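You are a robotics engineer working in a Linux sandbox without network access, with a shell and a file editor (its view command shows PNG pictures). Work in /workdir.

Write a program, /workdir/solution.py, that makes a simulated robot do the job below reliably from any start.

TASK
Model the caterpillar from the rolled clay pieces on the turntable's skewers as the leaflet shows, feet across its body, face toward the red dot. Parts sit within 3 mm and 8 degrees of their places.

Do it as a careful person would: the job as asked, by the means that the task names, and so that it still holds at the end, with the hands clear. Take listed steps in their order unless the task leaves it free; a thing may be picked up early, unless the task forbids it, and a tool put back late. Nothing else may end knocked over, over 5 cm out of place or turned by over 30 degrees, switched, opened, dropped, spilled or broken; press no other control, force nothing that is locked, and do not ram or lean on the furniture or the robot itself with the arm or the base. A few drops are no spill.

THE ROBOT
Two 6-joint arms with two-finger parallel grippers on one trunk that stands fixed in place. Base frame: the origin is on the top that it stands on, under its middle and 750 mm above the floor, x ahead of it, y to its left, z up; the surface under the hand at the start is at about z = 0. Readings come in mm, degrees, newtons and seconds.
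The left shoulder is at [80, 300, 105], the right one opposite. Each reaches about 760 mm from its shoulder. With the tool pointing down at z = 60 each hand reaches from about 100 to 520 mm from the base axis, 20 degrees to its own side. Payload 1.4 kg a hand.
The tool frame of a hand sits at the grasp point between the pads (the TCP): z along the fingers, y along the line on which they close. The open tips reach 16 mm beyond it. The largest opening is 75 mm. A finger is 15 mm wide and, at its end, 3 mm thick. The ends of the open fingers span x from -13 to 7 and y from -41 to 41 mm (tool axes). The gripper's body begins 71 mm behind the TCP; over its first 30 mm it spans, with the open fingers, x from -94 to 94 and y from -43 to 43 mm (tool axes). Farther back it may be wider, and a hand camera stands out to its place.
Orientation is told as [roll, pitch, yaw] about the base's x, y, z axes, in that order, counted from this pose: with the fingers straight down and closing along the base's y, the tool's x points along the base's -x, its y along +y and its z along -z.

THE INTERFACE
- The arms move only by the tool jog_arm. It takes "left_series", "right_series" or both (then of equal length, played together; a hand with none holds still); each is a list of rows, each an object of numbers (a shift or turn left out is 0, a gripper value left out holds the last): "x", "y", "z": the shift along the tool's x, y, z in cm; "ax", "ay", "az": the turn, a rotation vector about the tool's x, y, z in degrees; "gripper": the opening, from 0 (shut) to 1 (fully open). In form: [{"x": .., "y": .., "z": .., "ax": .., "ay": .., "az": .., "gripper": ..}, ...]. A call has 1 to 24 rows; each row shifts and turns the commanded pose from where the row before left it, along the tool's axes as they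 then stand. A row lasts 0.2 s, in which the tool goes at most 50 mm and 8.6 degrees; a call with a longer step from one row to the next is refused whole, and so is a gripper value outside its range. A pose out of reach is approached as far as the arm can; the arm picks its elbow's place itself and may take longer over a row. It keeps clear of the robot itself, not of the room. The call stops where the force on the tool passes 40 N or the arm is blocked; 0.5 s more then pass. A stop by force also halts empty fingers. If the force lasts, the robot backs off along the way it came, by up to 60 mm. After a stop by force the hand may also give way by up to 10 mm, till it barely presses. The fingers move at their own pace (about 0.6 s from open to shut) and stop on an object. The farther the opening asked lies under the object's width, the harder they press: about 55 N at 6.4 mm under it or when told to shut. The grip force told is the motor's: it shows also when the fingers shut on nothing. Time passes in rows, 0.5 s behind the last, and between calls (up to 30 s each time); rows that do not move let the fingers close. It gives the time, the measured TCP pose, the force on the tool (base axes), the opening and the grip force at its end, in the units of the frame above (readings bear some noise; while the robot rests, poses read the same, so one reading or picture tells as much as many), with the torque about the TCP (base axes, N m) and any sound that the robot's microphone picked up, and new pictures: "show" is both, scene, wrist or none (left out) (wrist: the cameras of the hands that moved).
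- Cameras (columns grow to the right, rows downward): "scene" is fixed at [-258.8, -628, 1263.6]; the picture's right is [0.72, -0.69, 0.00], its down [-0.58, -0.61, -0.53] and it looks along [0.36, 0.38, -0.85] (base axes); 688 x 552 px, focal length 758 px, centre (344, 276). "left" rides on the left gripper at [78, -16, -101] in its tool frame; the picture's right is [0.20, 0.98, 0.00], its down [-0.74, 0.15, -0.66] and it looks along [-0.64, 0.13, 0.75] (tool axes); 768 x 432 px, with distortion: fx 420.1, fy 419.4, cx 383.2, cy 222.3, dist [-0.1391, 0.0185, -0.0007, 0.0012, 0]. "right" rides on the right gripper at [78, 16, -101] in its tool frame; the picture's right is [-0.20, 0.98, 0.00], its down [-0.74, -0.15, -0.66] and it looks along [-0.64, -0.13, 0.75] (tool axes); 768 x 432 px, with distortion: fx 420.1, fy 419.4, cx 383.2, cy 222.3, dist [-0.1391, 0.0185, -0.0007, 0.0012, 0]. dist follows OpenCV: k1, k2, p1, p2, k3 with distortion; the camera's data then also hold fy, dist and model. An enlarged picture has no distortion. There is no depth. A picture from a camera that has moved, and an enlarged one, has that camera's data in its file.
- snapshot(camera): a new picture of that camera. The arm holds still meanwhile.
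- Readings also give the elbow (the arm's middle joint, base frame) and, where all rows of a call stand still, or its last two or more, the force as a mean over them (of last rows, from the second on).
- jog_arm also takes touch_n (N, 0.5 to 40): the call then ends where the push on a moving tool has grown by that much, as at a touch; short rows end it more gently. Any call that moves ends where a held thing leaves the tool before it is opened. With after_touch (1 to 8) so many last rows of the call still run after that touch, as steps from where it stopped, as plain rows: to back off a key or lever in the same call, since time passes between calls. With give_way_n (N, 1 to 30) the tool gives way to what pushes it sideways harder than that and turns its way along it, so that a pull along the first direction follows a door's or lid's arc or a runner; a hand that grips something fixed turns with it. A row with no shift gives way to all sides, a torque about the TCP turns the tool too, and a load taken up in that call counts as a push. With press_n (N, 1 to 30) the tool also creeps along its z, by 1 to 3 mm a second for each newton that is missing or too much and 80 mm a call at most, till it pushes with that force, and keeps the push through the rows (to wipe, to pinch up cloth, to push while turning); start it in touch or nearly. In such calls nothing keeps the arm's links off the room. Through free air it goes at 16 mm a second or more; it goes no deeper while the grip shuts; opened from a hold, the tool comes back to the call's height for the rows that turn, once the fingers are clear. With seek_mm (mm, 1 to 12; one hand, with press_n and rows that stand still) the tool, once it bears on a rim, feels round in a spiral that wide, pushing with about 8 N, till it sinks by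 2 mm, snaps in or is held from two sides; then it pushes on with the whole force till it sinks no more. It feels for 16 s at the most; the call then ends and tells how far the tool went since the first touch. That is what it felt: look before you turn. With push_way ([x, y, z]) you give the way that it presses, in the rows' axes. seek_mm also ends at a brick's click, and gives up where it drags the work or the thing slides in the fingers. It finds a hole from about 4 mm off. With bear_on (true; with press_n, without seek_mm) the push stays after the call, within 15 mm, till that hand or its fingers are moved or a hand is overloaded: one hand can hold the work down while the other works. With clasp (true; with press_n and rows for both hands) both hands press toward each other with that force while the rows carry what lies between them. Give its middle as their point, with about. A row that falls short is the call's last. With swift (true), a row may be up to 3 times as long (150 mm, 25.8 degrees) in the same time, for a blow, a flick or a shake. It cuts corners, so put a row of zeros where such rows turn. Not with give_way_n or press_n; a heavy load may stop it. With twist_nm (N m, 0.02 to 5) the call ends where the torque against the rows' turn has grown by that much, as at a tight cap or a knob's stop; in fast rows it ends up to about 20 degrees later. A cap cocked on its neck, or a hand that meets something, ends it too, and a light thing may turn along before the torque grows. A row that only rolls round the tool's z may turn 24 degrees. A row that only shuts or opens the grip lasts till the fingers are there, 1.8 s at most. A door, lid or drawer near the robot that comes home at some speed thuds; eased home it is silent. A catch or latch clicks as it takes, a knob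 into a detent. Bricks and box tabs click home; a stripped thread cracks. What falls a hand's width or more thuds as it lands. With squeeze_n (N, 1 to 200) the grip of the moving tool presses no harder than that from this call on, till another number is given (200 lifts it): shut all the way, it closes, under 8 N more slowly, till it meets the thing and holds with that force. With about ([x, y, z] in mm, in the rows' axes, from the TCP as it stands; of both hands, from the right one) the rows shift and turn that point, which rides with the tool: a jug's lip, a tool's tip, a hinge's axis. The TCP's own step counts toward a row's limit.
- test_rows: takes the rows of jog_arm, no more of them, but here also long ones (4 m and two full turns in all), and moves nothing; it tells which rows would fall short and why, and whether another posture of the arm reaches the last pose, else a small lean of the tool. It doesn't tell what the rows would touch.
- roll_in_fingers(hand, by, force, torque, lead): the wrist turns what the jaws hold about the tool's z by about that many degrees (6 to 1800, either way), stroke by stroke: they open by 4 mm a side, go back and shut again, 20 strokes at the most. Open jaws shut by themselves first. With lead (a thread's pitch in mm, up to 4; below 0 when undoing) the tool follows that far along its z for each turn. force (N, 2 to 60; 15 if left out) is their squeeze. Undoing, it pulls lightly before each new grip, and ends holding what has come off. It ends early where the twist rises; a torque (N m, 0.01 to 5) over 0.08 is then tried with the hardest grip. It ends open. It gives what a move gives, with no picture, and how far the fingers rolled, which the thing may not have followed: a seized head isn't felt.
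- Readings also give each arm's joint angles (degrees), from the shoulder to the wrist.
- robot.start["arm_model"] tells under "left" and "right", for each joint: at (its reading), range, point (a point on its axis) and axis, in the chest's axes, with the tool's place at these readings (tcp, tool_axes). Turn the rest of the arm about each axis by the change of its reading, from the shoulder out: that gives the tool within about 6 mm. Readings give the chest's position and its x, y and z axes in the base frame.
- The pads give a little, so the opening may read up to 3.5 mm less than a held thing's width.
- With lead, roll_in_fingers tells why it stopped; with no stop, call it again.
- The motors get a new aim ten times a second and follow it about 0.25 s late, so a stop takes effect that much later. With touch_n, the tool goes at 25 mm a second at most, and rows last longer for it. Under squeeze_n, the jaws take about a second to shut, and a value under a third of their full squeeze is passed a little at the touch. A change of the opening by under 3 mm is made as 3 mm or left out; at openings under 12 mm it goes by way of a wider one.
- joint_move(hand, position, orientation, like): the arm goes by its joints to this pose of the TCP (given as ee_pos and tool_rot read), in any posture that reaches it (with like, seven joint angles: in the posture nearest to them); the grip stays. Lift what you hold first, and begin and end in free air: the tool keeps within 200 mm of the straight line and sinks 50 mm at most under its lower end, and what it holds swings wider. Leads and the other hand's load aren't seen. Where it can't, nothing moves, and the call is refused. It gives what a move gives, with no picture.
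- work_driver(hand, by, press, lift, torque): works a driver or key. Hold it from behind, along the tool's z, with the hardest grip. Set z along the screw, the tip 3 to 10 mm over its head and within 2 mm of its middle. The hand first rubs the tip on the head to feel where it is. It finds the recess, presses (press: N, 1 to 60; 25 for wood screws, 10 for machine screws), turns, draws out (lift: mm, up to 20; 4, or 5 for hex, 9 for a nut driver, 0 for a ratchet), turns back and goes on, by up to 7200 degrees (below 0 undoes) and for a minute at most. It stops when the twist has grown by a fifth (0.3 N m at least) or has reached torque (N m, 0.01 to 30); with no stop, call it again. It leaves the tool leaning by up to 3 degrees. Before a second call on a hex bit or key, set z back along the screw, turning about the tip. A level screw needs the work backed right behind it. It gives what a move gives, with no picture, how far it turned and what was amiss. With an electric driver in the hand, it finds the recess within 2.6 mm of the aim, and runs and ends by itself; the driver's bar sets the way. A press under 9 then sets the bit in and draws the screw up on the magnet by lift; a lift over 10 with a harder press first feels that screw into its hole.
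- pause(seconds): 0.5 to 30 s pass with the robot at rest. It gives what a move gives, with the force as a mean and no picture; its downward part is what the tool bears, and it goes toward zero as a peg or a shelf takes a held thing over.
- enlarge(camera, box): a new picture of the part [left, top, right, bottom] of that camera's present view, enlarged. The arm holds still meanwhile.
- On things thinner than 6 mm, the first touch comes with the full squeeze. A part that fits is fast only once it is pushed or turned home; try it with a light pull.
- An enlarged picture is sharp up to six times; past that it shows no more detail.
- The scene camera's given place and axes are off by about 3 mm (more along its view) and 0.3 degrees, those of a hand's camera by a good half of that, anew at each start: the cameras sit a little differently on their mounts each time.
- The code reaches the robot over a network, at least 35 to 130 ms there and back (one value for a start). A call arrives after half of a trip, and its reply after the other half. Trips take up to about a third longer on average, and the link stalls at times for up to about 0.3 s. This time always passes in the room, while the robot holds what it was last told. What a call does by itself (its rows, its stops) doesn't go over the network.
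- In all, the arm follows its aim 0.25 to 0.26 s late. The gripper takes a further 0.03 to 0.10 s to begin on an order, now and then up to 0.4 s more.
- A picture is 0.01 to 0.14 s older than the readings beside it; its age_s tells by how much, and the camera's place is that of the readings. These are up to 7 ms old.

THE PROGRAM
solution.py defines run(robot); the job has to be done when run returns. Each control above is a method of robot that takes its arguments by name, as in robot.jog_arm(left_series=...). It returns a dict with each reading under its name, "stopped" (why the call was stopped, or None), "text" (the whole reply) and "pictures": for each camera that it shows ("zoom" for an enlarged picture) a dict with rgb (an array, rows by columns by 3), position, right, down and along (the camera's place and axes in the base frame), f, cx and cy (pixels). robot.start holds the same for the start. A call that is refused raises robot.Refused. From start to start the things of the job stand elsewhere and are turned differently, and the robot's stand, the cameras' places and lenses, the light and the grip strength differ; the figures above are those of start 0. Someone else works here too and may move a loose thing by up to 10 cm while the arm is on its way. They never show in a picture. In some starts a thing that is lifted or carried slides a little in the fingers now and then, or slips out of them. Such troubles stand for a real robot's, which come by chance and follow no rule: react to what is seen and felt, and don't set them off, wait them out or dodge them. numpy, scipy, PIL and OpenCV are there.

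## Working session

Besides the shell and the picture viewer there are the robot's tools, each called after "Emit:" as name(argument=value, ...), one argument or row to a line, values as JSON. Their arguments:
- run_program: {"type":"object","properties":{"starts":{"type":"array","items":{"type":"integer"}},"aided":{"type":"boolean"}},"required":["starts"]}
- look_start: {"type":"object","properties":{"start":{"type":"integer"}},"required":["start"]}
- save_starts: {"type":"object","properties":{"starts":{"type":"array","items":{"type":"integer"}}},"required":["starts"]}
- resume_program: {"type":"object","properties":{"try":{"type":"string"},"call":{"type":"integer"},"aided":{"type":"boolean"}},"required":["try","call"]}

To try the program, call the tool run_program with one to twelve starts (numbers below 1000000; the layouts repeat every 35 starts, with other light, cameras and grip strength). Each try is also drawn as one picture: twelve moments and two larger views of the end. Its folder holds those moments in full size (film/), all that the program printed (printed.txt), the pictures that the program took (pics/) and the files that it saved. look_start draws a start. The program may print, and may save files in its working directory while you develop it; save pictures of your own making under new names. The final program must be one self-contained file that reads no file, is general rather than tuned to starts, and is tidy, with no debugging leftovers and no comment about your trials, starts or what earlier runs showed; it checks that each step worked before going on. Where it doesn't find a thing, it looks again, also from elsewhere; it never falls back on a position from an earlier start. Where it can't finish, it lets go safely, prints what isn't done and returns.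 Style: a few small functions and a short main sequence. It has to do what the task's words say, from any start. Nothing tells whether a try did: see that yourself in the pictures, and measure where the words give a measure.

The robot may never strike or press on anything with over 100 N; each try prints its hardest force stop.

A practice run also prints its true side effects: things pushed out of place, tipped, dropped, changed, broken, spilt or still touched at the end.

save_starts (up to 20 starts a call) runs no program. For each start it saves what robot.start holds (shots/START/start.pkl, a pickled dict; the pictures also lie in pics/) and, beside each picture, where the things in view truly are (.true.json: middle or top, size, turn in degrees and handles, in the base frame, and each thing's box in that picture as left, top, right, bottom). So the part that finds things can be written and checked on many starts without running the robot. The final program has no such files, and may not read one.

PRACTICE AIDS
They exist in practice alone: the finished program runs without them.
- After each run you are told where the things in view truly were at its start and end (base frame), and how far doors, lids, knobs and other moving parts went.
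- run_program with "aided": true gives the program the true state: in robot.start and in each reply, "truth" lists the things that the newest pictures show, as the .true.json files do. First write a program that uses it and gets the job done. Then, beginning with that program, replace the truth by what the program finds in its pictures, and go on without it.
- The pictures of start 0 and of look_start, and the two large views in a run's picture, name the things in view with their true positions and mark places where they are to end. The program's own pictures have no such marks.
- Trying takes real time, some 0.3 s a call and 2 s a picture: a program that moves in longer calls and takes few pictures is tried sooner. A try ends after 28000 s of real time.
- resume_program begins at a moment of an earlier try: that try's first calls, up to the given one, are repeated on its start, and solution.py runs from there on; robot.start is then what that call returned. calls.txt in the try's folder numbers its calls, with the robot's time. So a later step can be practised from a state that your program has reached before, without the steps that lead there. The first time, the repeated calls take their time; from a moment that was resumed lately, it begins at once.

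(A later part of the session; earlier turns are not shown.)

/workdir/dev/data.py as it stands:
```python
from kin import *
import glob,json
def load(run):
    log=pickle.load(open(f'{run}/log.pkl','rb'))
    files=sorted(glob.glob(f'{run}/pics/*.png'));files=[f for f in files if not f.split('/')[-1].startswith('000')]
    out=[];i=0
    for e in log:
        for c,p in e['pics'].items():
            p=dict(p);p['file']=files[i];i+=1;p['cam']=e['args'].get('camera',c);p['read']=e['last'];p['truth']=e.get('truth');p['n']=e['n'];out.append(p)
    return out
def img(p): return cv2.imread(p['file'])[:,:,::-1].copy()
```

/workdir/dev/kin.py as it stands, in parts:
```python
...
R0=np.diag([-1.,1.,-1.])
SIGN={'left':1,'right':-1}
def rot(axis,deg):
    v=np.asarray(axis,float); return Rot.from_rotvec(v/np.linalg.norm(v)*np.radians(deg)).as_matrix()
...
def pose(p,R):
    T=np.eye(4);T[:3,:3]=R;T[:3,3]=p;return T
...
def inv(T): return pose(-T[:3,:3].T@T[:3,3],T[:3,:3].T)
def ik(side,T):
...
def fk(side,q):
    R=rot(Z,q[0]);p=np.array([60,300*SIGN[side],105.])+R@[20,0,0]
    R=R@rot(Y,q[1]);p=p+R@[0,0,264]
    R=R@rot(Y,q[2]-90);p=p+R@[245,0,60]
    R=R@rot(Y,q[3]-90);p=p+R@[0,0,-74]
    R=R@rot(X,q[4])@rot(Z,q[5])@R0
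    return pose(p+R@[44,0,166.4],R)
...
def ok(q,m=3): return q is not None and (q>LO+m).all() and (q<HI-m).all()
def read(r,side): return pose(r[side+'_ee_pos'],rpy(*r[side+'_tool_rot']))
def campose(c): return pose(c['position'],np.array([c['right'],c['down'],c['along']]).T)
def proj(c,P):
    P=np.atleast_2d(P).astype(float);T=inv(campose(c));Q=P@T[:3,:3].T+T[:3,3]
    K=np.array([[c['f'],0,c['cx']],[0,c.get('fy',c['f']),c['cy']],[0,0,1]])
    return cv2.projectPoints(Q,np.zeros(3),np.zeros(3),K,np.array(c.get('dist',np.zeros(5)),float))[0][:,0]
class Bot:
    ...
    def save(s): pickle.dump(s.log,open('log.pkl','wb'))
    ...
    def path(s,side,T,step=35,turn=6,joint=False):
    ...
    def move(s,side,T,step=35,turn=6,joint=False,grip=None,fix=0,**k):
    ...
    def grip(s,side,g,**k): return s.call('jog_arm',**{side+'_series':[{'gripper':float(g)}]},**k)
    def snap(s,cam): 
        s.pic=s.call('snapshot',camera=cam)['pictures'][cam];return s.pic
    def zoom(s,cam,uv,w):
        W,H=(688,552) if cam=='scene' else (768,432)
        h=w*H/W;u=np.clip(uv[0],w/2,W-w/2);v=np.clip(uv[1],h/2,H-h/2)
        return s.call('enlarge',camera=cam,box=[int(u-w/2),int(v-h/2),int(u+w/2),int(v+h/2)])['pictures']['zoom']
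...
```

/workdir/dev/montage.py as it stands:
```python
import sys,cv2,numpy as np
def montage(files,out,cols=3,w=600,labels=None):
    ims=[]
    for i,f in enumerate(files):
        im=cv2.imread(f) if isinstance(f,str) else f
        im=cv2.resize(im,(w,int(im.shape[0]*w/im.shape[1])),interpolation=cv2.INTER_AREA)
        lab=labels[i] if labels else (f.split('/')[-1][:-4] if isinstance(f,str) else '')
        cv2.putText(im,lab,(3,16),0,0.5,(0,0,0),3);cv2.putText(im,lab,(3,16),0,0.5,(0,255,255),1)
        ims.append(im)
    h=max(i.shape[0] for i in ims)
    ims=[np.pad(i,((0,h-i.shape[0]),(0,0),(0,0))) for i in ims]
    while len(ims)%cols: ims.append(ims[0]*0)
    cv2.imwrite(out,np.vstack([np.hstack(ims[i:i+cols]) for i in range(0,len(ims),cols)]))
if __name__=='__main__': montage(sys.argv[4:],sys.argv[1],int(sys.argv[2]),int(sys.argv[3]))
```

View /workdir/viz/m.png

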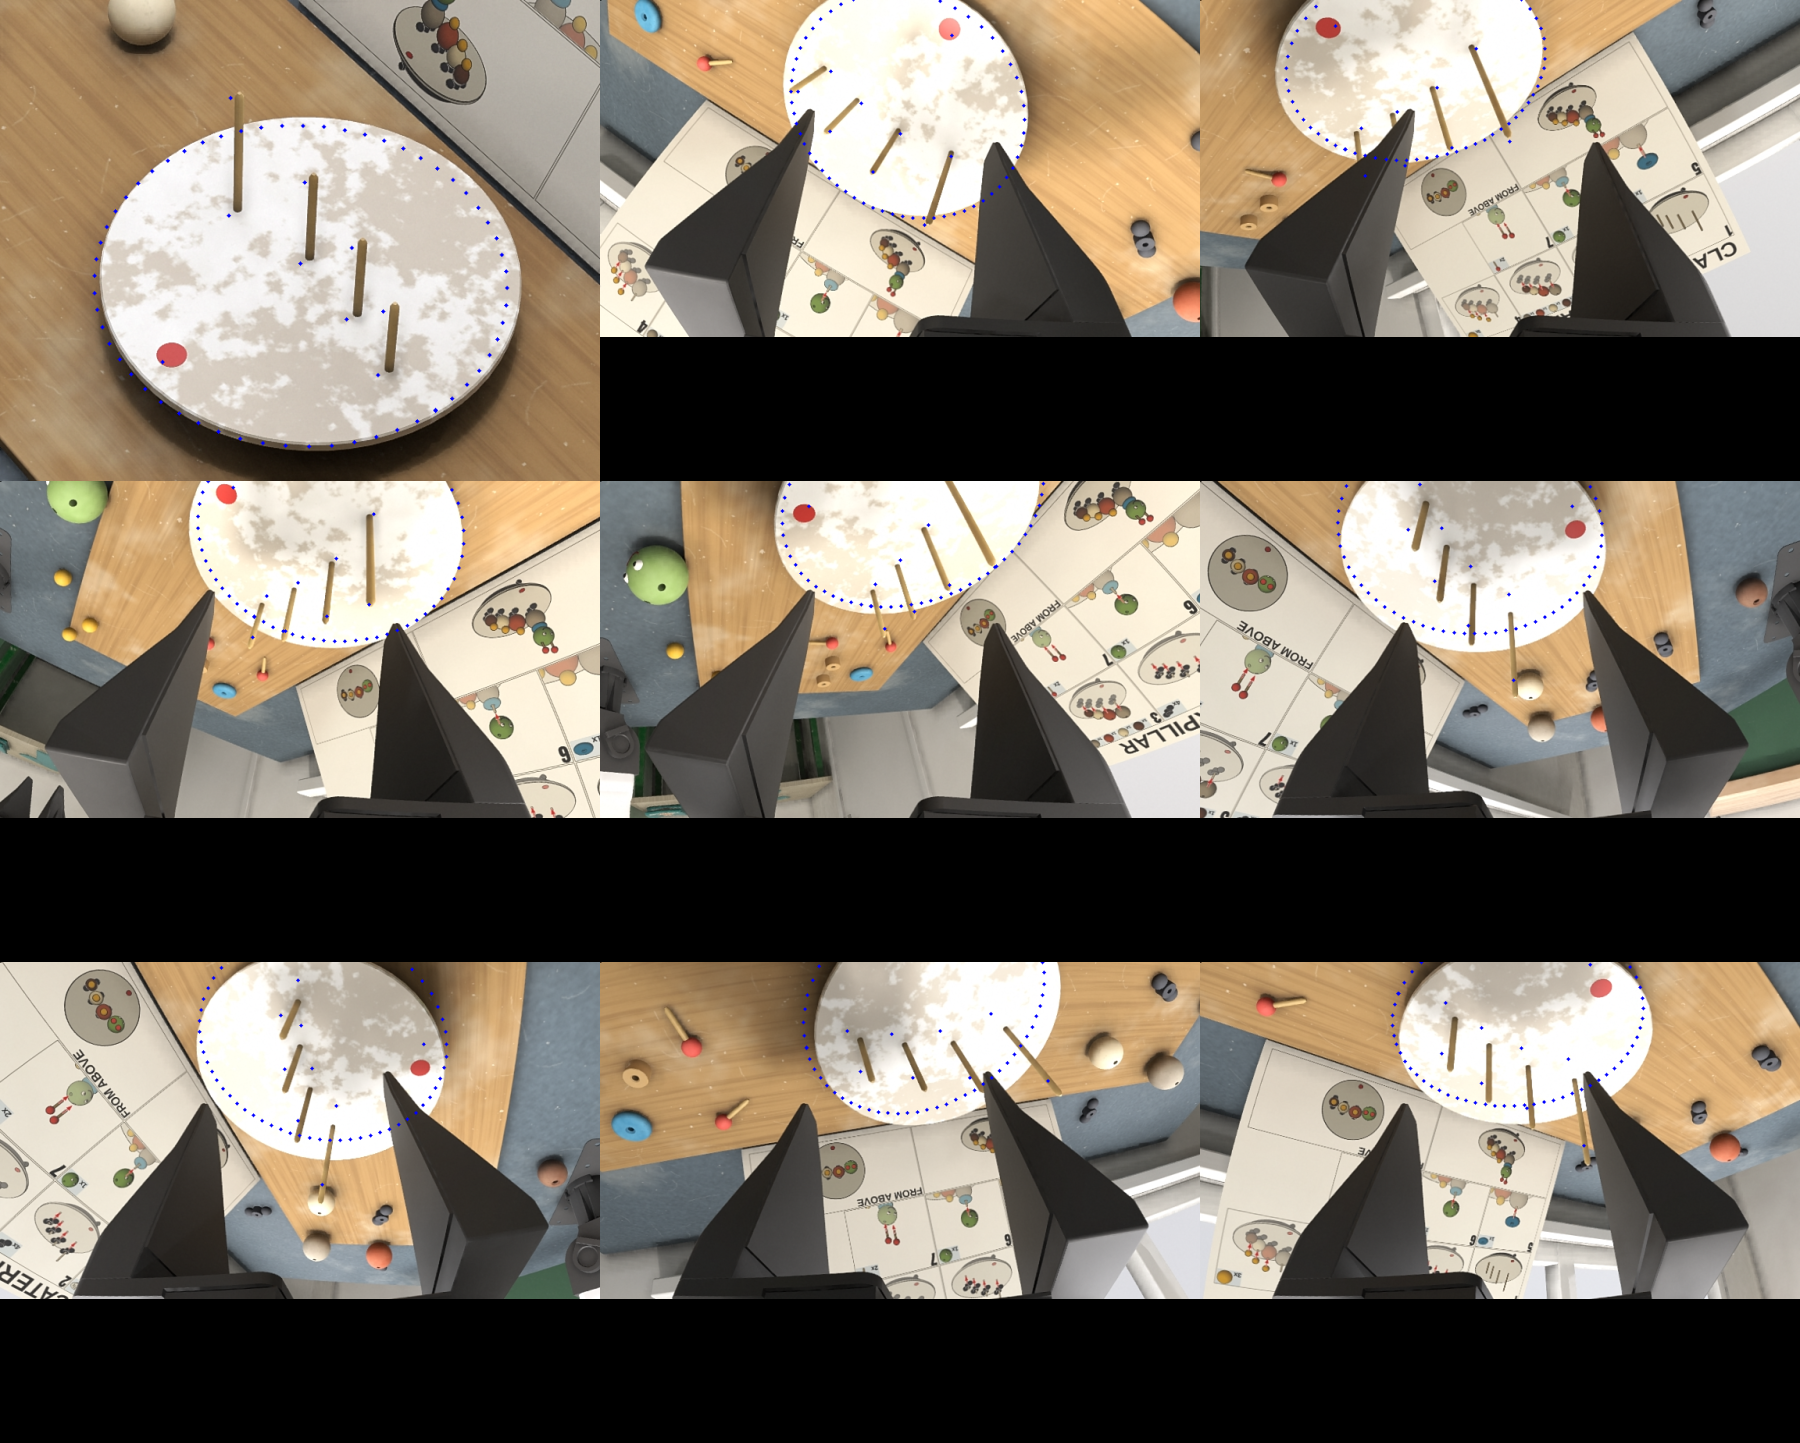

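```bash
cd /workdir; cat > dev/vis.py <<'EOF'
from kin import *
def apply(T,P): return np.asarray(P,float)@T[:3,:3].T+T[:3,3]
def twist(v): return pose(v[:3],Rot.from_rotvec(v[3:]).as_matrix())
def lathe(profile,n=48,at=(0,0,0)):
    a=np.arange(n)*2*np.pi/n
    return np.vstack([np.c_[r*np.cos(a),r*np.sin(a),np.full(n,z)] for r,z in profile])+at
DIRS=lathe([(np.cos(a),np.sin(a)) for a in np.radians([-60,-30,0,30,60])],16)
DIRS=np.vstack([DIRS,Z,-Z])
class Solid:
    def __init__(s,points,facing=None,samples=40,tag=None):
        s.points=np.asarray(points,float);s.facing=facing;s.samples=samples;s.tag=tag
        s.reach=(s.points@DIRS.T).max(0)
    def hides(s,eye,P,margin):
        b=(P-eye)@DIRS.T+1e-9
        t=(s.reach+margin-DIRS@eye)/b
        enter=np.where(b<0,t,-np.inf).max(1)
        return enter<np.minimum(np.where(b>0,t,np.inf).min(1),1)
class Pic:
    def __init__(s,d,rgb,T=None):
        s.rgb=rgb;s.f=np.array([d['f'],d.get('fy',d['f'])]);s.c=np.array([d['cx'],d['cy']]);s.dist=d.get('dist',np.zeros(5))
        s.T=campose(d) if T is None else T
        s.lab=cv2.cvtColor(cv2.GaussianBlur(rgb.astype(np.float32)/255,(0,0),0.8),cv2.COLOR_RGB2Lab)
        s.blockers=[]
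    def pixel(s,xy):
        k1,k2,p1,p2=s.dist[:4];x,y=xy[...,0],xy[...,1];r=x*x+y*y;g=1+k1*r+k2*r*r
        return np.stack([x*g+2*p1*x*y+p2*(r+2*x*x),y*g+p1*(r+2*y*y)+2*p2*x*y],-1)*s.f+s.c
    def flat(s,P):
        Q=apply(inv(s.T),P);return Q[...,:2]/np.maximum(Q[...,2:],1)
    def inside(s,xy,m=3):
        u=s.pixel(xy);return ((u>m)&(u<np.array(s.rgb.shape[1::-1])-1-m)).all(-1)
    def colour(s,xy):
        return cv2.remap(s.lab,s.pixel(xy).astype(np.float32),None,cv2.INTER_CUBIC,borderMode=cv2.BORDER_REPLICATE)
def outline(pic,solids,T):
    eye=apply(inv(T),pic.T[:3,3]);Ps=[];Ns=[];Is=[]
    for i,s in enumerate(solids):
        if s.facing is not None:
            v=eye-s.points.mean(0)
            if v@s.facing<0.15*np.linalg.norm(v): continue
        xy=pic.flat(apply(T,s.points));h=cv2.convexHull(xy.astype(np.float32),returnPoints=False)[:,0]
        h=np.r_[h,h[0]];d=np.diff(xy[h],axis=0);L=np.linalg.norm(d,axis=1)+1e-12;c=np.r_[0,np.cumsum(L)]
        t=(np.arange(s.samples)+0.5)*c[-1]/s.samples;k=np.searchsorted(c,t)-1
        w=((t-c[k])/L[k])[:,None]
        P=s.points[h[k]]*(1-w)+s.points[h[k+1]]*w
        N=d[k][:,::-1]*[1,-1]/L[k][:,None]
        Ps.append(P);Ns.append(N);Is.append(np.full(len(P),i))
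    P,N,I=np.vstack(Ps),np.vstack(Ns),np.concatenate(Is)
    keep=pic.inside(pic.flat(apply(T,P)))
    for i,s in enumerate(solids):
        if s.facing is None and s.tag!='under': keep&=(I==i)|~s.hides(eye,P,0.0)
    for s,B in pic.blockers:
        keep&=~s.hides(apply(inv(B),pic.T[:3,3]),apply(inv(B)@T,P),1.5)
    return P[keep],N[keep],I[keep]
def profile(pic,xy,N,reach):
    s=np.arange(-reach-1,reach+1.1,0.5)
    c=pic.colour(xy[:,None]+N[:,None]*s[None,:,None]/pic.f[0])
    return s[2:-2],np.linalg.norm(c[:,4:]-c[:,:-4],axis=-1)
def edges(pic,xy,N,reach):
    s,g=profile(pic,xy,N,reach)
    peak=np.zeros(g.shape,bool);peak[:,1:-1]=(g[:,1:-1]>=g[:,:-2])&(g[:,1:-1]>g[:,2:])
    k=np.argmax(peak*g/(g+12)*np.exp(-(s/reach)**2),1).clip(1,len(s)-2);i=np.arange(len(k))
    a,b,c=g[i,k-1],g[i,k],g[i,k+1]
    return s[k]+0.25*(a-c)/np.minimum(a-2*b+c,-1e-6)*peak[i,k],b*peak[i,k]
def slide(pic,solids,T,reach):
    P,N,I=outline(pic,solids,T);xy=pic.flat(apply(T,P))
    s,g=profile(pic,xy,N,reach*1.5);g=g/(g+10)
    d=np.mgrid[-reach:reach+1,-reach:reach+1].reshape(2,-1).T
    k=np.rint((d@N.T-s[0])*2).astype(int).clip(0,len(s)-1)
    best=d[np.argmax(g[np.arange(len(P)),k].sum(1))]/pic.f[0]
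    c=apply(T,P.mean(0));z=apply(inv(pic.T),c)[2]
    return pose(pic.T[:3,:3]@np.r_[best*z,0],np.eye(3))@T
def fit(pic,solids,T,sigma,reaches=(12,8,5,3,3),out=None):
    T0=T;W=np.diag(1/np.asarray(sigma,float)**2)
    for reach in reaches:
        P,N,I=outline(pic,solids,T);xy=pic.flat(apply(T,P))
        s,g=edges(pic,xy,N,reach);E=xy+N*s[:,None]/pic.f[0]
        for it in range(4):
            M=inv(pic.T)@T;Q=apply(M,P);xy=Q[:,:2]/Q[:,2:]
            r=((E-xy)*N).sum(1)*pic.f[0]
            a=(np.c_[N,-(N*xy).sum(1)]*pic.f[0]/Q[:,2:])@M[:3,:3]
            J=np.c_[a,np.cross(P,a)]
            scale=reach/(3+it)
            w=g/(g+6)/(1+(r/scale)**2)**2/scale**2/4
            D=inv(T0)@T;e=np.r_[D[:3,3],Rot.from_matrix(D[:3,:3]).as_rotvec()]
            H=J.T@(J*w[:,None])+W
            T=T@twist(np.linalg.solve(H,J.T@(w*r)-W@e))
    if out is not None: out.update(P=P,N=N,I=I,E=E,r=r,g=g,H=H,w=w)
    return T,np.mean((abs(r)<1)&(g>3))
def draw(pic,o,im=None,k=1):
    im=cv2.resize(pic.rgb[:,:,::-1],None,fx=k,fy=k,interpolation=cv2.INTER_CUBIC) if im is None else im
    for u,r in zip(pic.pixel(o['E']-o['N']*o['r'][:,None]/pic.f[0]),o['r']): cv2.circle(im,tuple(map(int,((u+.5)*k-.5)*16)),16,(0,200,0) if abs(r)<0.7 else (255,0,0),-1,cv2.LINE_AA,4)
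    return im
def fingers(w):
    out=[]
    for s in (1,-1):
        out.append(Solid([[x,s*(w/2+y),z] for z,xs,ys in ((16,(-3,4),(0,3)),(-10,(-13,7),(0,7)),(-71,(-50,7),(0,26))) for x in xs for y in ys]))
    out.append(Solid([[x,y,z] for x in(-94,7) for y in(-65,65) for z in(-71,-100)]))
    return out
EOF
cat > /tmp/d.py <<'EOF'
import sys,json;sys.path.insert(0,'/workdir/dev')
from data import *
from vis import *
from montage import montage
SK=[(-57.5,-3.5,94),(-7.9,6.3,66),(36.9,1.6,59),(74.5,-8.8,53)]
def table(SK=SK,R=110.5,dot=-92):
    return [Solid(lathe([(R,0)],180),Z,150),Solid(lathe([(8,0)],at=(0,dot,0)),Z,20)]+[Solid(lathe([(2.5,0),(2.5,h-3),(1,h)],24,(x,y,0)),samples=50) for x,y,h in SK]
if __name__=='__main__':
  P=load('runs/008_start22')
  T=pose([376,44,44],rot(Z,-90))
  ims=[]
  for p in [P[0]]+P[1::10]:
    pic=Pic(p,img(p));S=table()
    if p['cam']!='scene': pic.blockers=[(f,read(p['read'],p['cam'])) for f in fingers(75)]
    T1=slide(pic,S,T,45);o={}
    T2,q=fit(pic,S,T1,[20,20,20,.1,.1,.1],out=o);print(q,T2[:3,3],Rot.from_matrix(T2[:3,:3]).as_euler('xyz',degrees=True))
    im=draw(pic,o)
    for f,B in pic.blockers: cv2.polylines(im,[cv2.convexHull(pic.pixel(pic.flat(apply(B,f.points)).clip(-1.2,1.2)).astype(np.int32))],1,(0,0,255))
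    ims.append(im)
  montage(ims[1:7],'viz/m.png',2,768)
EOF
python3 /tmp/d.py
```

```text
0.6476964769647696 [374.16  34.84  52.8 ] [ -0.07  -0.14 -89.96]
0.8503184713375797 [369.46  40.66  51.96] [ -1.25  -2.14 -88.81]
0.9104477611940298 [369.88  42.83  48.38] [ -1.84  -1.67 -90.35]
0.9174917491749175 [373.06  43.21  52.18] [ -1.02  -2.39 -89.01]
0.9163763066202091 [371.75  41.8   48.56] [ -1.41  -1.89 -90.07]
0.9354838709677419 [379.61  53.82  56.53] [  1.27   2.04 -91.36]
0.9164086687306502 [379.97  56.19  57.47] [  1.67   2.23 -91.23]
0.9494584837545126 [381.05  51.78  57.19] [  1.32   2.03 -91.41]
0.8836477987421384 [379.6   52.54  59.34] [  1.34   2.54 -91.57]
```

View /workdir/viz/m.png

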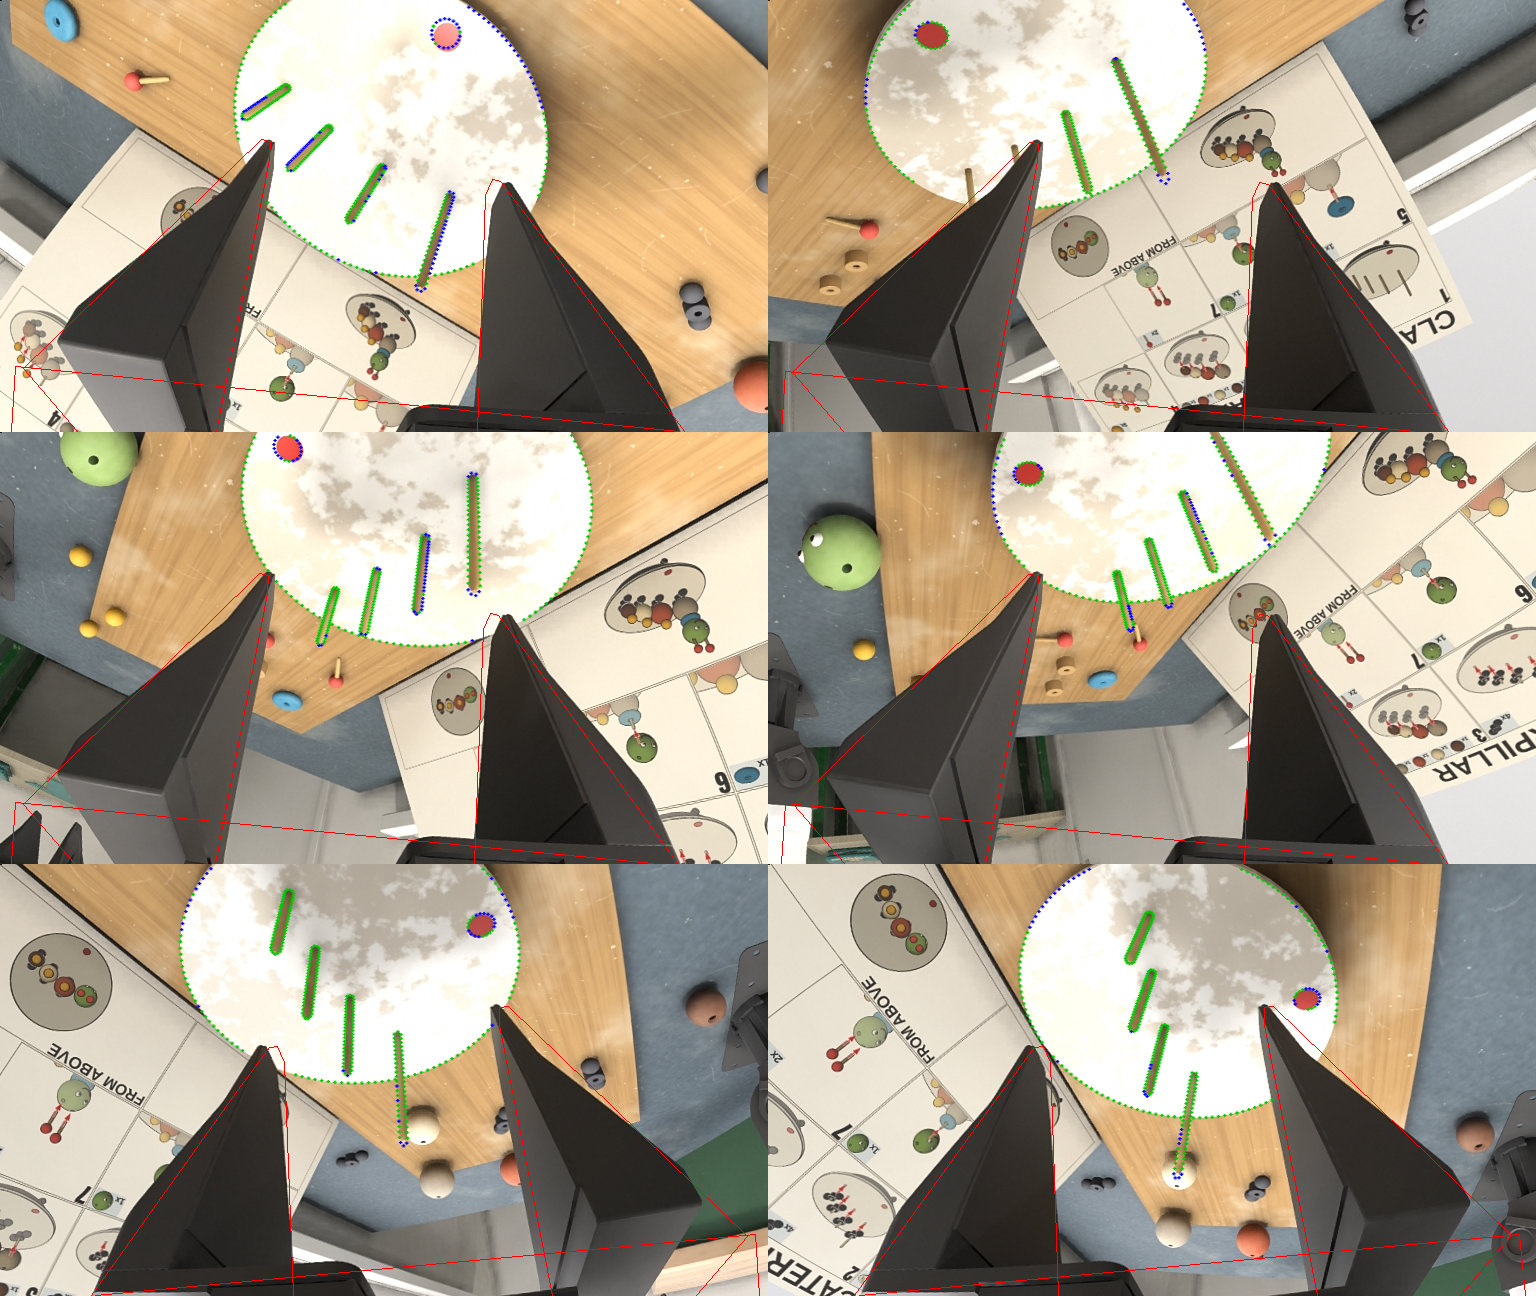

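```bash
cd /workdir; cat > /tmp/e.py <<'EOF'
import sys,json;sys.path.insert(0,'/workdir/dev')
from data import *
from vis import *
g=np.array([-57.5,-3.5,90,-7.9,6.3,64,36.9,1.6,58,74.5,-8.8,52, 2.5,-92,8,0.])
def table(g):
    return [Solid(lathe([(110,0)],360),Z,150),Solid(lathe([(g[14],0.2)],at=(g[15]*0,g[13],0)),Z,20)]+[Solid(lathe([(g[12],0),(g[12],h-3),(1,h)],24,(x,y,0)),samples=70) for x,y,h in g[:12].reshape(4,3)]
V=[]
for run,c in (('008_start22',[376,44]),('008_start25',[375,-41]),('008_start19',[371,-15])):
    for p in load('runs/'+run)[1:]:
        pic=Pic(p,img(p));pic.blockers=[(f,read(p['read'],p['cam'])) for f in fingers(75)]
        T=slide(pic,table(g),pose([*c,48],rot(Z,-90)),45)
        T,q=fit(pic,table(g),T,[20,20,20,.1,.1,.1])
        V.append([run,p,T])
for it in range(3):
    A=np.eye(16)*1e-3;bb=np.zeros(16);S=table(g);qs=[];rs=[]
    for v in V:
        p=v[1];pic=Pic(p,img(p));pic.blockers=[(f,read(p['read'],p['cam'])) for f in fingers(75)]
        o={};v[2],q=fit(pic,S,v[2],[20,20,20,.1,.1,.1],(5,3,2,2),out=o);qs.append(q)
        P,N,I,r,w=o['P'],o['N'],o['I'],o['r'],o['w']
        M=inv(pic.T)@v[2];Q=apply(M,P);xy=Q[:,:2]/Q[:,2:]
        a=(np.c_[N,-(N*xy).sum(1)]*pic.f[0]/Q[:,2:])@M[:3,:3];J=np.c_[a,np.cross(P,a)]
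        G=np.zeros((len(P),16))
        for k in range(4):
            m=I==k+2;x,y,h=g[3*k:3*k+3]
            G[m,3*k]=a[m,0];G[m,3*k+1]=a[m,1];G[m,3*k+2]=a[m,2]*(P[m,2]>h-3.1)
            G[m,12]=(a[m,0]*(P[m,0]-x)+a[m,1]*(P[m,1]-y))/g[12]
        m=I==1;G[m,13]=a[m,1];G[m,14]=(a[m,0]*P[m,0]+a[m,1]*(P[m,1]-g[13]))/g[14]
        H=J.T@(J*w[:,None])+np.eye(6)*1e-6;B=J.T@(G*w[:,None])
        A+=G.T@(G*w[:,None])-B.T@np.linalg.solve(H,B);bb+=G.T@(w*r)-B.T@np.linalg.solve(H,J.T@(w*r))
        rs.append(np.median(abs(r)))
        v[3:]=[q,np.linalg.inv(H)]
    g=g+np.linalg.solve(A,bb);print(g,np.mean(qs),np.min(qs),np.median(rs))
pickle.dump(V,open('/tmp/V.pkl','wb'))
EOF
time python3 /tmp/e.py
```

```text
[-57.38  -3.61  90.29  -7.79   6.1   64.57  36.85   1.63  58.47  74.41  -8.65  52.44   2.39 -91.73   7.91   0.  ] 0.8306613653401884 0.2303206997084548 0.34248059682255966
[-57.29  -3.7   90.52  -7.73   6.    64.99  36.82   1.7   58.82  74.35  -8.48  52.77   2.33 -91.48   7.84   0.  ] 0.8490181298403778 0.23323615160349853 0.22552983092868845
[-57.23  -3.76  90.65  -7.71   5.96  65.28  36.79   1.77  59.08  74.3   -8.34  52.98   2.31 -91.3    7.8    0.  ] 0.8599240226490992 0.25 0.1506644195648431
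real	0m33.361s
user	0m47.789s
sys	0m0.933s
```

```bash
cd /workdir; sed -i 's/^g=np.array.*/g=np.array([-57.1,-3.9,90.9,-7.7,5.9,65.8,36.75,1.9,59.6,74.2,-8.1,53.5,2.3,-91,7.7,0.])/; s/range(3):/range(8):/; s/(5,3,2,2)/(6,5,5)/; s/        H=J.T@(J\*w/        w=w*(q>0.7);H=J.T@(J*w/' /tmp/e.py; time python3 /tmp/e.py
```

```text
[-57.08  -3.83  90.91  -7.69   5.99  65.93  36.71   1.98  59.69  74.16  -8.    53.66   2.28 -90.8    7.74   0.  ] 0.8670001259452784 0.4212328767123288 0.1458220205650015
[-57.06  -3.77  90.9   -7.69   6.06  66.    36.7    2.04  59.74  74.15  -7.93  53.75   2.28 -90.66   7.75   0.  ] 0.8718401742175454 0.4212328767123288 0.13671213398833904
[-57.05  -3.72  90.89  -7.68   6.1   66.03  36.7    2.08  59.77  74.14  -7.89  53.8    2.28 -90.57   7.75   0.  ] 0.8781747586514314 0.4143835616438356 0.13394005734171688
[-57.05  -3.69  90.91  -7.68   6.13  66.06  36.7    2.11  59.79  74.13  -7.86  53.84   2.28 -90.51   7.75   0.  ] 0.8855881643799265 0.4143835616438356 0.13337929203610327
[-57.04  -3.67  90.91  -7.68   6.15  66.07  36.7    2.12  59.8   74.13  -7.85  53.86   2.28 -90.48   7.75   0.  ] 0.8894970037730421 0.4178082191780822 0.13178982783225662
[-57.04  -3.66  90.91  -7.68   6.15  66.07  36.7    2.13  59.81  74.13  -7.84  53.87   2.28 -90.46   7.75   0.  ] 0.8948969616017092 0.4178082191780822 0.12919298598819334
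[-57.04  -3.66  90.91  -7.68   6.16  66.08  36.7    2.13  59.82  74.12  -7.84  53.89   2.28 -90.45   7.75   0.  ] 0.8983874275006344 0.410958904109589 0.13030004432381748
[-57.04  -3.66  90.9   -7.68   6.16  66.07  36.69   2.13  59.82  74.11  -7.83  53.9    2.28 -90.45   7.75   0.  ] 0.90562371614214 0.410958904109589 0.1304820286598417
real	1m5.676s
user	1m19.328s
sys	0m1.633s
```

```bash
cd /workdir; cat > /tmp/f.py <<'EOF'
import sys,json;sys.path.insert(0,'/workdir/dev')
from data import *
from vis import *
from scipy.optimize import least_squares
V=pickle.load(open('/tmp/V.pkl','rb'))
TT={'008_start22':[376,44],'008_start25':[375,-41],'008_start19':[371,-15]}
def log(T): return np.r_[T[:3,3],Rot.from_matrix(T[:3,:3]).as_rotvec(degrees=True)]
def chain(side,q):
    R=rot(Z,q[0]);p=np.array([60,300*SIGN[side],105.]);ax=[Z];pt=[p];p=p+R@[20,0,0]
    ax+=[R@Y]*3;pt.append(p)
    R=R@rot(Y,q[1]);p=p+R@[0,0,264];pt.append(p)
    R=R@rot(Y,q[2]-90);p=p+R@[245,0,60];pt.append(p)
    R=R@rot(Y,q[3]-90);p=p+R@[0,0,-74];pt+=[p,p];ax.append(R@X)
    R=R@rot(X,q[4]);ax.append(R@Z);R=R@rot(Z,q[5])@R0
    return np.array(ax),np.array(pt),pose(p+R@[44,0,166.4],R)
def torque(side,q):
    ax,pt,T=chain(side,q)
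    ms=[(1,1.3,(pt[1]+pt[2])/2),(2,1.0,(pt[2]+pt[3])/2),(3,.45,pt[4]),(5,.4,apply(T,[-44,0,-150])),(5,.6,apply(T,[-38,0,-95]))]
    return np.array([sum(ax[j]@np.cross(c-pt[j],[0,0,-9.81*m])/1000 for k,m,c in ms if k>=j) for j in range(6)])
if __name__=='__main__':
  for run in TT:
    for side in SIGN:
        L=[v for v in V if v[0]==run and v[1]['cam']==side and v[3]>0.8]
        Ttt=pose([*TT[run],48],rot(Z,-90))
        mount=None;D=[]
        ms=np.array([log(inv(read(v[1]['read'],side))@campose(v[1])) for v in L]).mean(0);mount=pose(ms[:3],Rot.from_rotvec(ms[3:],degrees=True).as_matrix())
        for v in L:
            C=campose(v[1]);Tr=C@inv(mount);q=ik(side,Tr);D.append((q,torque(side,q),inv(v[2])@C,Tr))
        E=np.array([log(inv(Tr)@Ttt@M@inv(mount)) for q,t,M,Tr in D])
        print(run,side,len(L),'raw mean',E.mean(0),'sd',E.std(0))
        def res(x,mode):
            out=[]
            for q,t,M,Tr in D:
                M=M.copy();M[:3,3]*=1+x[24]/100
                T=twist(np.r_[x[6:9],np.radians(x[9:12])])@fk(side,q+x[:6]+x[12:18]*t*(mode>0)+np.tanh(t/0.05)*x[25:31]*(mode>1))@twist(np.r_[x[18:21],np.radians(x[21:24])])
                out.append(log(inv(T)@Ttt@M@inv(mount))*[1,1,1,3,3,3])
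            return np.r_[np.ravel(out),x[:6]*.05,x[6:9]*.3,x[9:12]*2,x[12:18]*.1,x[18:21]*.05,x[21:24]*.1,x[24]*.1,x[25:]*.1]
        for mode in (0,1,2):
            s=least_squares(res,np.zeros(31),args=(mode,),loss='soft_l1',f_scale=.5,max_nfev=15);r=s.fun[:6*len(D)].reshape(-1,6)/[1,1,1,3,3,3]
            print(' ',mode,'sd',r.std(0),'off',s.x[:6],'base',s.x[6:12],'\n       flex',s.x[12:18],'mount',s.x[18:24],'scale',s.x[24].round(2),'lash',s.x[25:])
EOF
time python3 /tmp/f.py
```

```text
008_start22 left 37 raw mean [-3.95 -1.39  4.7  -2.1   0.04  0.83] sd [0.98 0.97 1.55 0.46 0.95 0.15]
  0 sd [0.35 0.67 0.26 0.1  0.07 0.16] off [-0.85  0.57 -0.19  0.18  2.17  0.41] base [ 0.57 -0.2  -0.29  0.26 -0.47 -0.07] 
       flex [ 0. -0.  0.  0.  0.  0.] mount [-1.52 -1.49  1.22  0.02 -0.01  0.18] scale 1.37 lash [0. 0. 0. 0. 0. 0.]
  1 sd [0.35 0.67 0.24 0.09 0.05 0.15] off [-0.83  1.07 -1.09  0.47  2.13  0.42] base [ 0.72 -0.12 -0.03  0.09 -0.71 -0.09] 
       flex [ 0.   -0.02  0.09  0.1   0.51  5.39] mount [-1.48 -1.5   2.42  0.02 -0.02  0.18] scale 1.33 lash [0. 0. 0. 0. 0. 0.]
  2 sd [0.34 0.66 0.24 0.09 0.05 0.15] off [-0.82  0.89 -0.89  0.4   2.13  0.41] base [ 0.75 -0.2   0.02  0.07 -0.74 -0.09] 
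       flex [ 0.   -0.02  0.09  0.12  0.03  0.01] mount [-1.48 -1.5   2.53  0.02 -0.04  0.18] scale 1.32 lash [ 0.    0.22 -0.22  0.11  0.06  0.47]
008_start22 right 16 raw mean [ 2.35 -4.88  5.04 -0.09  2.15 -1.75] sd [4.56 2.8  1.5  1.53 0.65 0.43]
  0 sd [0.48 0.6  0.24 0.06 0.04 0.15] off [-0.87 -0.04  0.46  2.17  0.63  1.69] base [ 6.55 -0.09  0.18 -0.37 -0.01  0.28] 
       flex [-0.  0.  0.  0. -0.  0.] mount [ 0.35  1.76  0.37  0.03 -0.07 -0.76] scale 1.27 lash [0. 0. 0. 0. 0. 0.]
  1 sd [0.43 0.59 0.25 0.06 0.05 0.14] off [-0.84  0.12  0.31  2.23  0.54  1.64] base [ 6.61  0.08  0.2  -0.25 -0.04  0.3 ] 
       flex [ 0.   -0.   -0.03  0.41  0.06  5.18] mount [ 0.14  1.84  1.36 -0.   -0.09 -0.76] scale 1.08 lash [0. 0. 0. 0. 0. 0.]
  2 sd [0.42 0.59 0.25 0.06 0.05 0.14] off [-0.84  0.13  0.2   1.83  0.52  1.62] base [ 6.65  0.2   0.24 -0.22 -0.04  0.3 ] 
       flex [ 0.   -0.   -0.03  0.41  0.36  0.01] mount [ 0.15  1.86  1.31 -0.   -0.12 -0.76] scale 1.08 lash [ 0.    0.03  0.05  0.45 -0.05  0.5 ]
008_start25 left 38 raw mean [-3.8  -0.66  1.36 -0.31 -0.43  2.83] sd [2.44 0.95 0.92 0.32 0.24 0.28]
  0 sd [0.56 0.63 0.23 0.09 0.1  0.17] off [-0.63 -0.29  0.43 -1.13  0.12 -1.86] base [-0.62  3.21 -1.2   0.74 -0.24  0.11] 
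       flex [-0.  0.  0.  0. -0. -0.] mount [-1.79  1.04 -1.7   0.09  0.18  0.26] scale 1.37 lash [0. 0. 0. 0. 0. 0.]
  1 sd [0.56 0.63 0.22 0.07 0.08 0.14] off [-0.47  0.3   0.25 -0.83  0.09 -1.87] base [ 0.39  1.38  0.17  0.14 -0.8  -0.02] 
       flex [ 0.    0.01 -0.02  0.37  0.97 11.3 ] mount [-1.73  1.07 -0.1   0.09  0.15  0.26] scale 1.24 lash [0. 0. 0. 0. 0. 0.]
  2 sd [0.54 0.6  0.22 0.07 0.09 0.14] off [-0.44  0.26  0.07 -0.62  0.07 -1.88] base [ 0.5   1.11  0.28  0.07 -0.87 -0.04] 
       flex [-0.    0.02 -0.    0.37 -0.26  0.05] mount [-1.57  1.08 -0.14  0.09  0.17  0.26] scale 1.32 lash [ 0.    0.06  0.02 -0.15  0.17  0.67]
008_start25 right 38 raw mean [-0.7  -1.15  3.71 -0.45  0.53  0.03] sd [1.19 1.39 1.44 0.47 0.36 0.25]
  0 sd [0.43 0.65 0.34 0.09 0.08 0.17] off [-0.62  0.16  0.33  0.45  1.38  0.15] base [ 3.17 -2.38 -1.01 -0.35 -0.51  0.17] 
       flex [ 0. -0.  0. -0.  0. -0.] mount [ 0.46  0.34 -1.58  0.14 -0.09 -0.1 ] scale 2.12 lash [0. 0. 0. 0. 0. 0.]
  1 sd [0.41 0.65 0.32 0.07 0.07 0.16] off [-0.63  0.33 -0.27  0.65  1.38  0.14] base [ 4.1  -1.65 -0.35 -0.11 -0.8   0.19] 
       flex [-0.    0.02  0.09  0.12  0.51  8.13] mount [ 0.47  0.34 -0.67  0.13 -0.11 -0.1 ] scale 2.07 lash [0. 0. 0. 0. 0. 0.]
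  2 sd [0.4  0.65 0.32 0.07 0.07 0.16] off [-0.64  0.28 -0.26  0.47  1.39  0.13] base [ 4.22 -1.57 -0.23 -0.09 -0.82  0.2 ] 
       flex [-0.    0.02  0.11  0.1  -0.18  0.08] mount [ 0.47  0.35 -0.62  0.13 -0.13 -0.1 ] scale 2.08 lash [-0.    0.07 -0.07  0.21  0.12  0.56]
008_start19 left 37 raw mean [-1.11  5.24  3.4  -0.54  1.52 -0.34] sd [2.96 2.03 1.29 0.83 0.35 0.36]
  0 sd [0.63 0.6  0.32 0.08 0.12 0.2 ] off [ 0.44 -0.13  0.79  0.96 -1.05  0.12] base [ 4.96  5.65 -0.6   0.72 -0.31 -0.18] 
       flex [ 0. -0. -0.  0. -0. -0.] mount [-2.53  0.21  0.45 -0.09 -0.07 -0.07] scale 1.2 lash [0. 0. 0. 0. 0. 0.]
  1 sd [0.62 0.6  0.29 0.07 0.09 0.18] off [ 0.44  0.46 -0.63  1.53 -1.06  0.17] base [ 6.51  4.25  0.18  0.21 -0.83 -0.19] 
       flex [ 0.    0.01  0.16  0.19  1.04 12.66] mount [-2.38  0.25  2.15 -0.08 -0.09 -0.09] scale 1.15 lash [0. 0. 0. 0. 0. 0.]
  2 sd [0.62 0.6  0.29 0.07 0.09 0.18] off [ 0.44  0.43 -0.48  1.26 -1.07  0.18] base [ 6.75  4.04  0.26  0.16 -0.89 -0.19] 
       flex [-0.    0.01  0.15  0.21  1.12  0.12] mount [-2.39  0.26  2.25 -0.07 -0.11 -0.1 ] scale 1.12 lash [-0.    0.11 -0.12  0.33 -0.01  0.87]
008_start19 right 27 raw mean [-1.48  7.4  -2.   -0.73 -2.52  2.87] sd [3.88 2.27 1.13 1.28 0.37 0.66]
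  0 sd [0.6  0.65 0.38 0.11 0.09 0.18] off [ 0.39  0.09 -0.38 -2.65  0.51 -2.2 ] base [-8.48 -2.15 -0.99 -0.35 -0.15 -0.49] 
       flex [-0. -0.  0. -0. -0. -0.] mount [ 2.53 -0.74 -4.9  -0.06 -0.2   0.69] scale 1.97 lash [0. 0. 0. 0. 0. 0.]
  1 sd [0.78 0.89 0.37 0.13 0.13 0.22] off [ 1.3   0.12 -0.1  -1.96  0.31 -1.53] base [-0.51  0.22 -0.49  0.41 -0.92 -1.  ] 
       flex [ 0.    0.05 -0.04 -0.1   0.62  0.03] mount [ 0.38 -0.01  0.1  -0.12 -0.22  1.54] scale 0.54 lash [0. 0. 0. 0. 0. 0.]
  2 sd [0.61 0.61 0.33 0.08 0.1  0.18] off [ 0.45 -0.39 -0.17 -2.03  0.49 -2.33] base [-5.83 -0.68 -0.32 -0.04 -0.57 -0.39] 
       flex [ 0.    0.08  0.04  0.23 -0.01  0.07] mount [ 2.57 -0.83 -4.09 -0.11 -0.2   0.73] scale 2.09 lash [ 0.   -0.1  -0.04 -0.5   0.18  0.46]
real	0m39.273s
user	0m39.229s
sys	0m0.064s
```

```bash
cd /workdir
cat > /tmp/g.py <<'EOF'
import sys,json;sys.path.insert(0,'/workdir/dev')
from data import *
from vis import *
from montage import montage
ims=[]
for s in range(0,16):
    d=pickle.load(open(f'shots/{s}/start.pkl','rb'))
    c=d['pictures']['left'];T=read(d,'left')
    im=cv2.resize(c['rgb'][120:220,230:530,::-1],None,fx=2,fy=2,interpolation=cv2.INTER_CUBIC)
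    w=d['left_gripper_width']
    for u in proj(c,apply(T,[[0,w/2,16],[0,-w/2,16],[0,w/2,0],[0,-w/2,0]])): cv2.circle(im,tuple(map(int,(u-[230,120]+.5)*2)),2,(0,0,255),-1)
    cv2.line(im,(0,40),(600,40),(0,255,0));cv2.line(im,(70,0),(70,200),(0,255,0))
    ims.append(im)
montage(ims[:12],'viz/m.png',3,600)
EOF
python3 /tmp/g.py
```

```text
(no output)
```

View /workdir/viz/m.png

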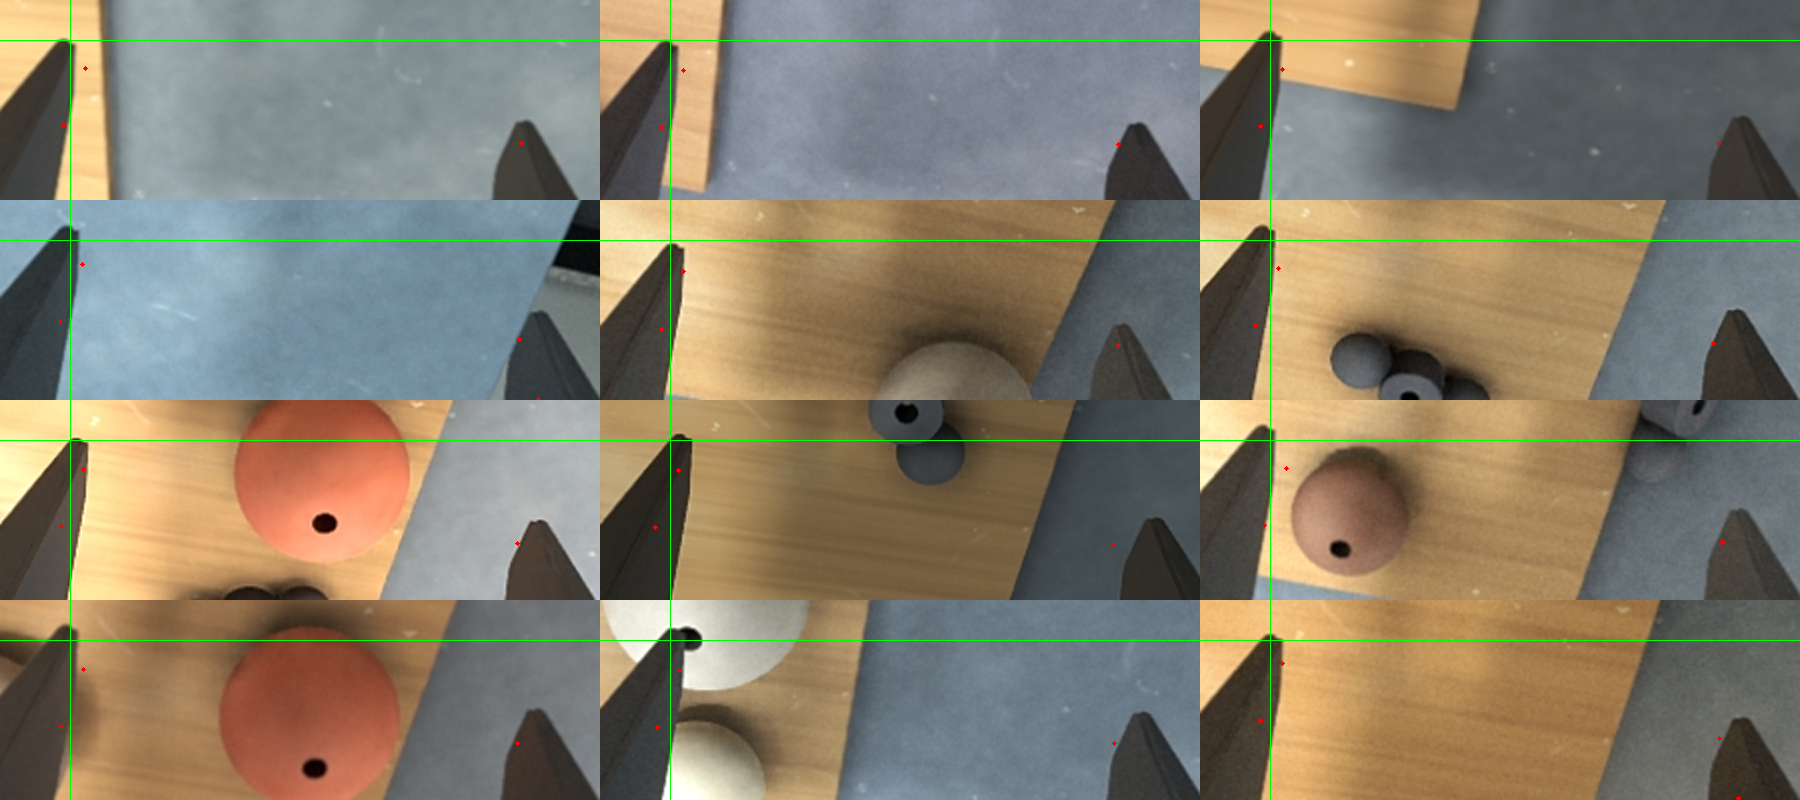

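```bash
cd /workdir; cat > /tmp/main.py <<'EOF'
def run(robot):
    b=Bot(robot)
    c=robot.start['pictures']['scene']
    b.move('left',fk('left',[40,0,100,80,0,0]),joint=True)
    P=np.array([260,-520,190.])
    v=P-c['position'];v/=np.linalg.norm(v)
    for k,(axis,g) in enumerate(((1,0),(0,0.3),(0,0))):
        best=None
        for sg in (1,-1):
          for a in range(0,360,5):
            w=sg*v;u=np.cross(w,Z);u/=np.linalg.norm(u);z=rot(w,a)@u
            R=np.array([np.cross(w,z),w,z]).T if axis==1 else np.array([w,np.cross(z,w),z]).T
            q=ik('right',pose(P,R))
            if ok(q,4) and z[2]<-0.5 and (best is None or z[2]<best[2,2]): best=R
        if best is None: print('none',k);continue
        T=pose(P,best);print(ik('right',T))
        b.move('right',T,joint=True,grip=g,fix=1)
        z=b.zoom('scene',proj(c,P-best[:,2]*15)[0],114)
        z2=b.zoom('scene',proj(c,P-best[:,2]*90)[0],330)
        pickle.dump((z,z2,b.T('right')),open(f'grip{k}.pkl','wb'))
    b.move('right',pose([330,-330,200],rot(Y,-25)@R0),joint=True,grip=1)
    for g in (1,.6,.25,0):
        b.grip('right',g);print(b.r['right_gripper_width'])
        p=b.snap('right')
        z=b.zoom('right',[385,170],340)
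        pickle.dump((z,p,b.T('right'),b.r['right_gripper_width']),open(f'fing{int(g*100)}.pkl','wb'))
    b.move('right',fk('right',[-60,0,100,80,0,0]),joint=True)
    b.snap('scene')
    b.save()
EOF
cat dev/kin.py /tmp/main.py > solution.py
```

```text
(no output)
```

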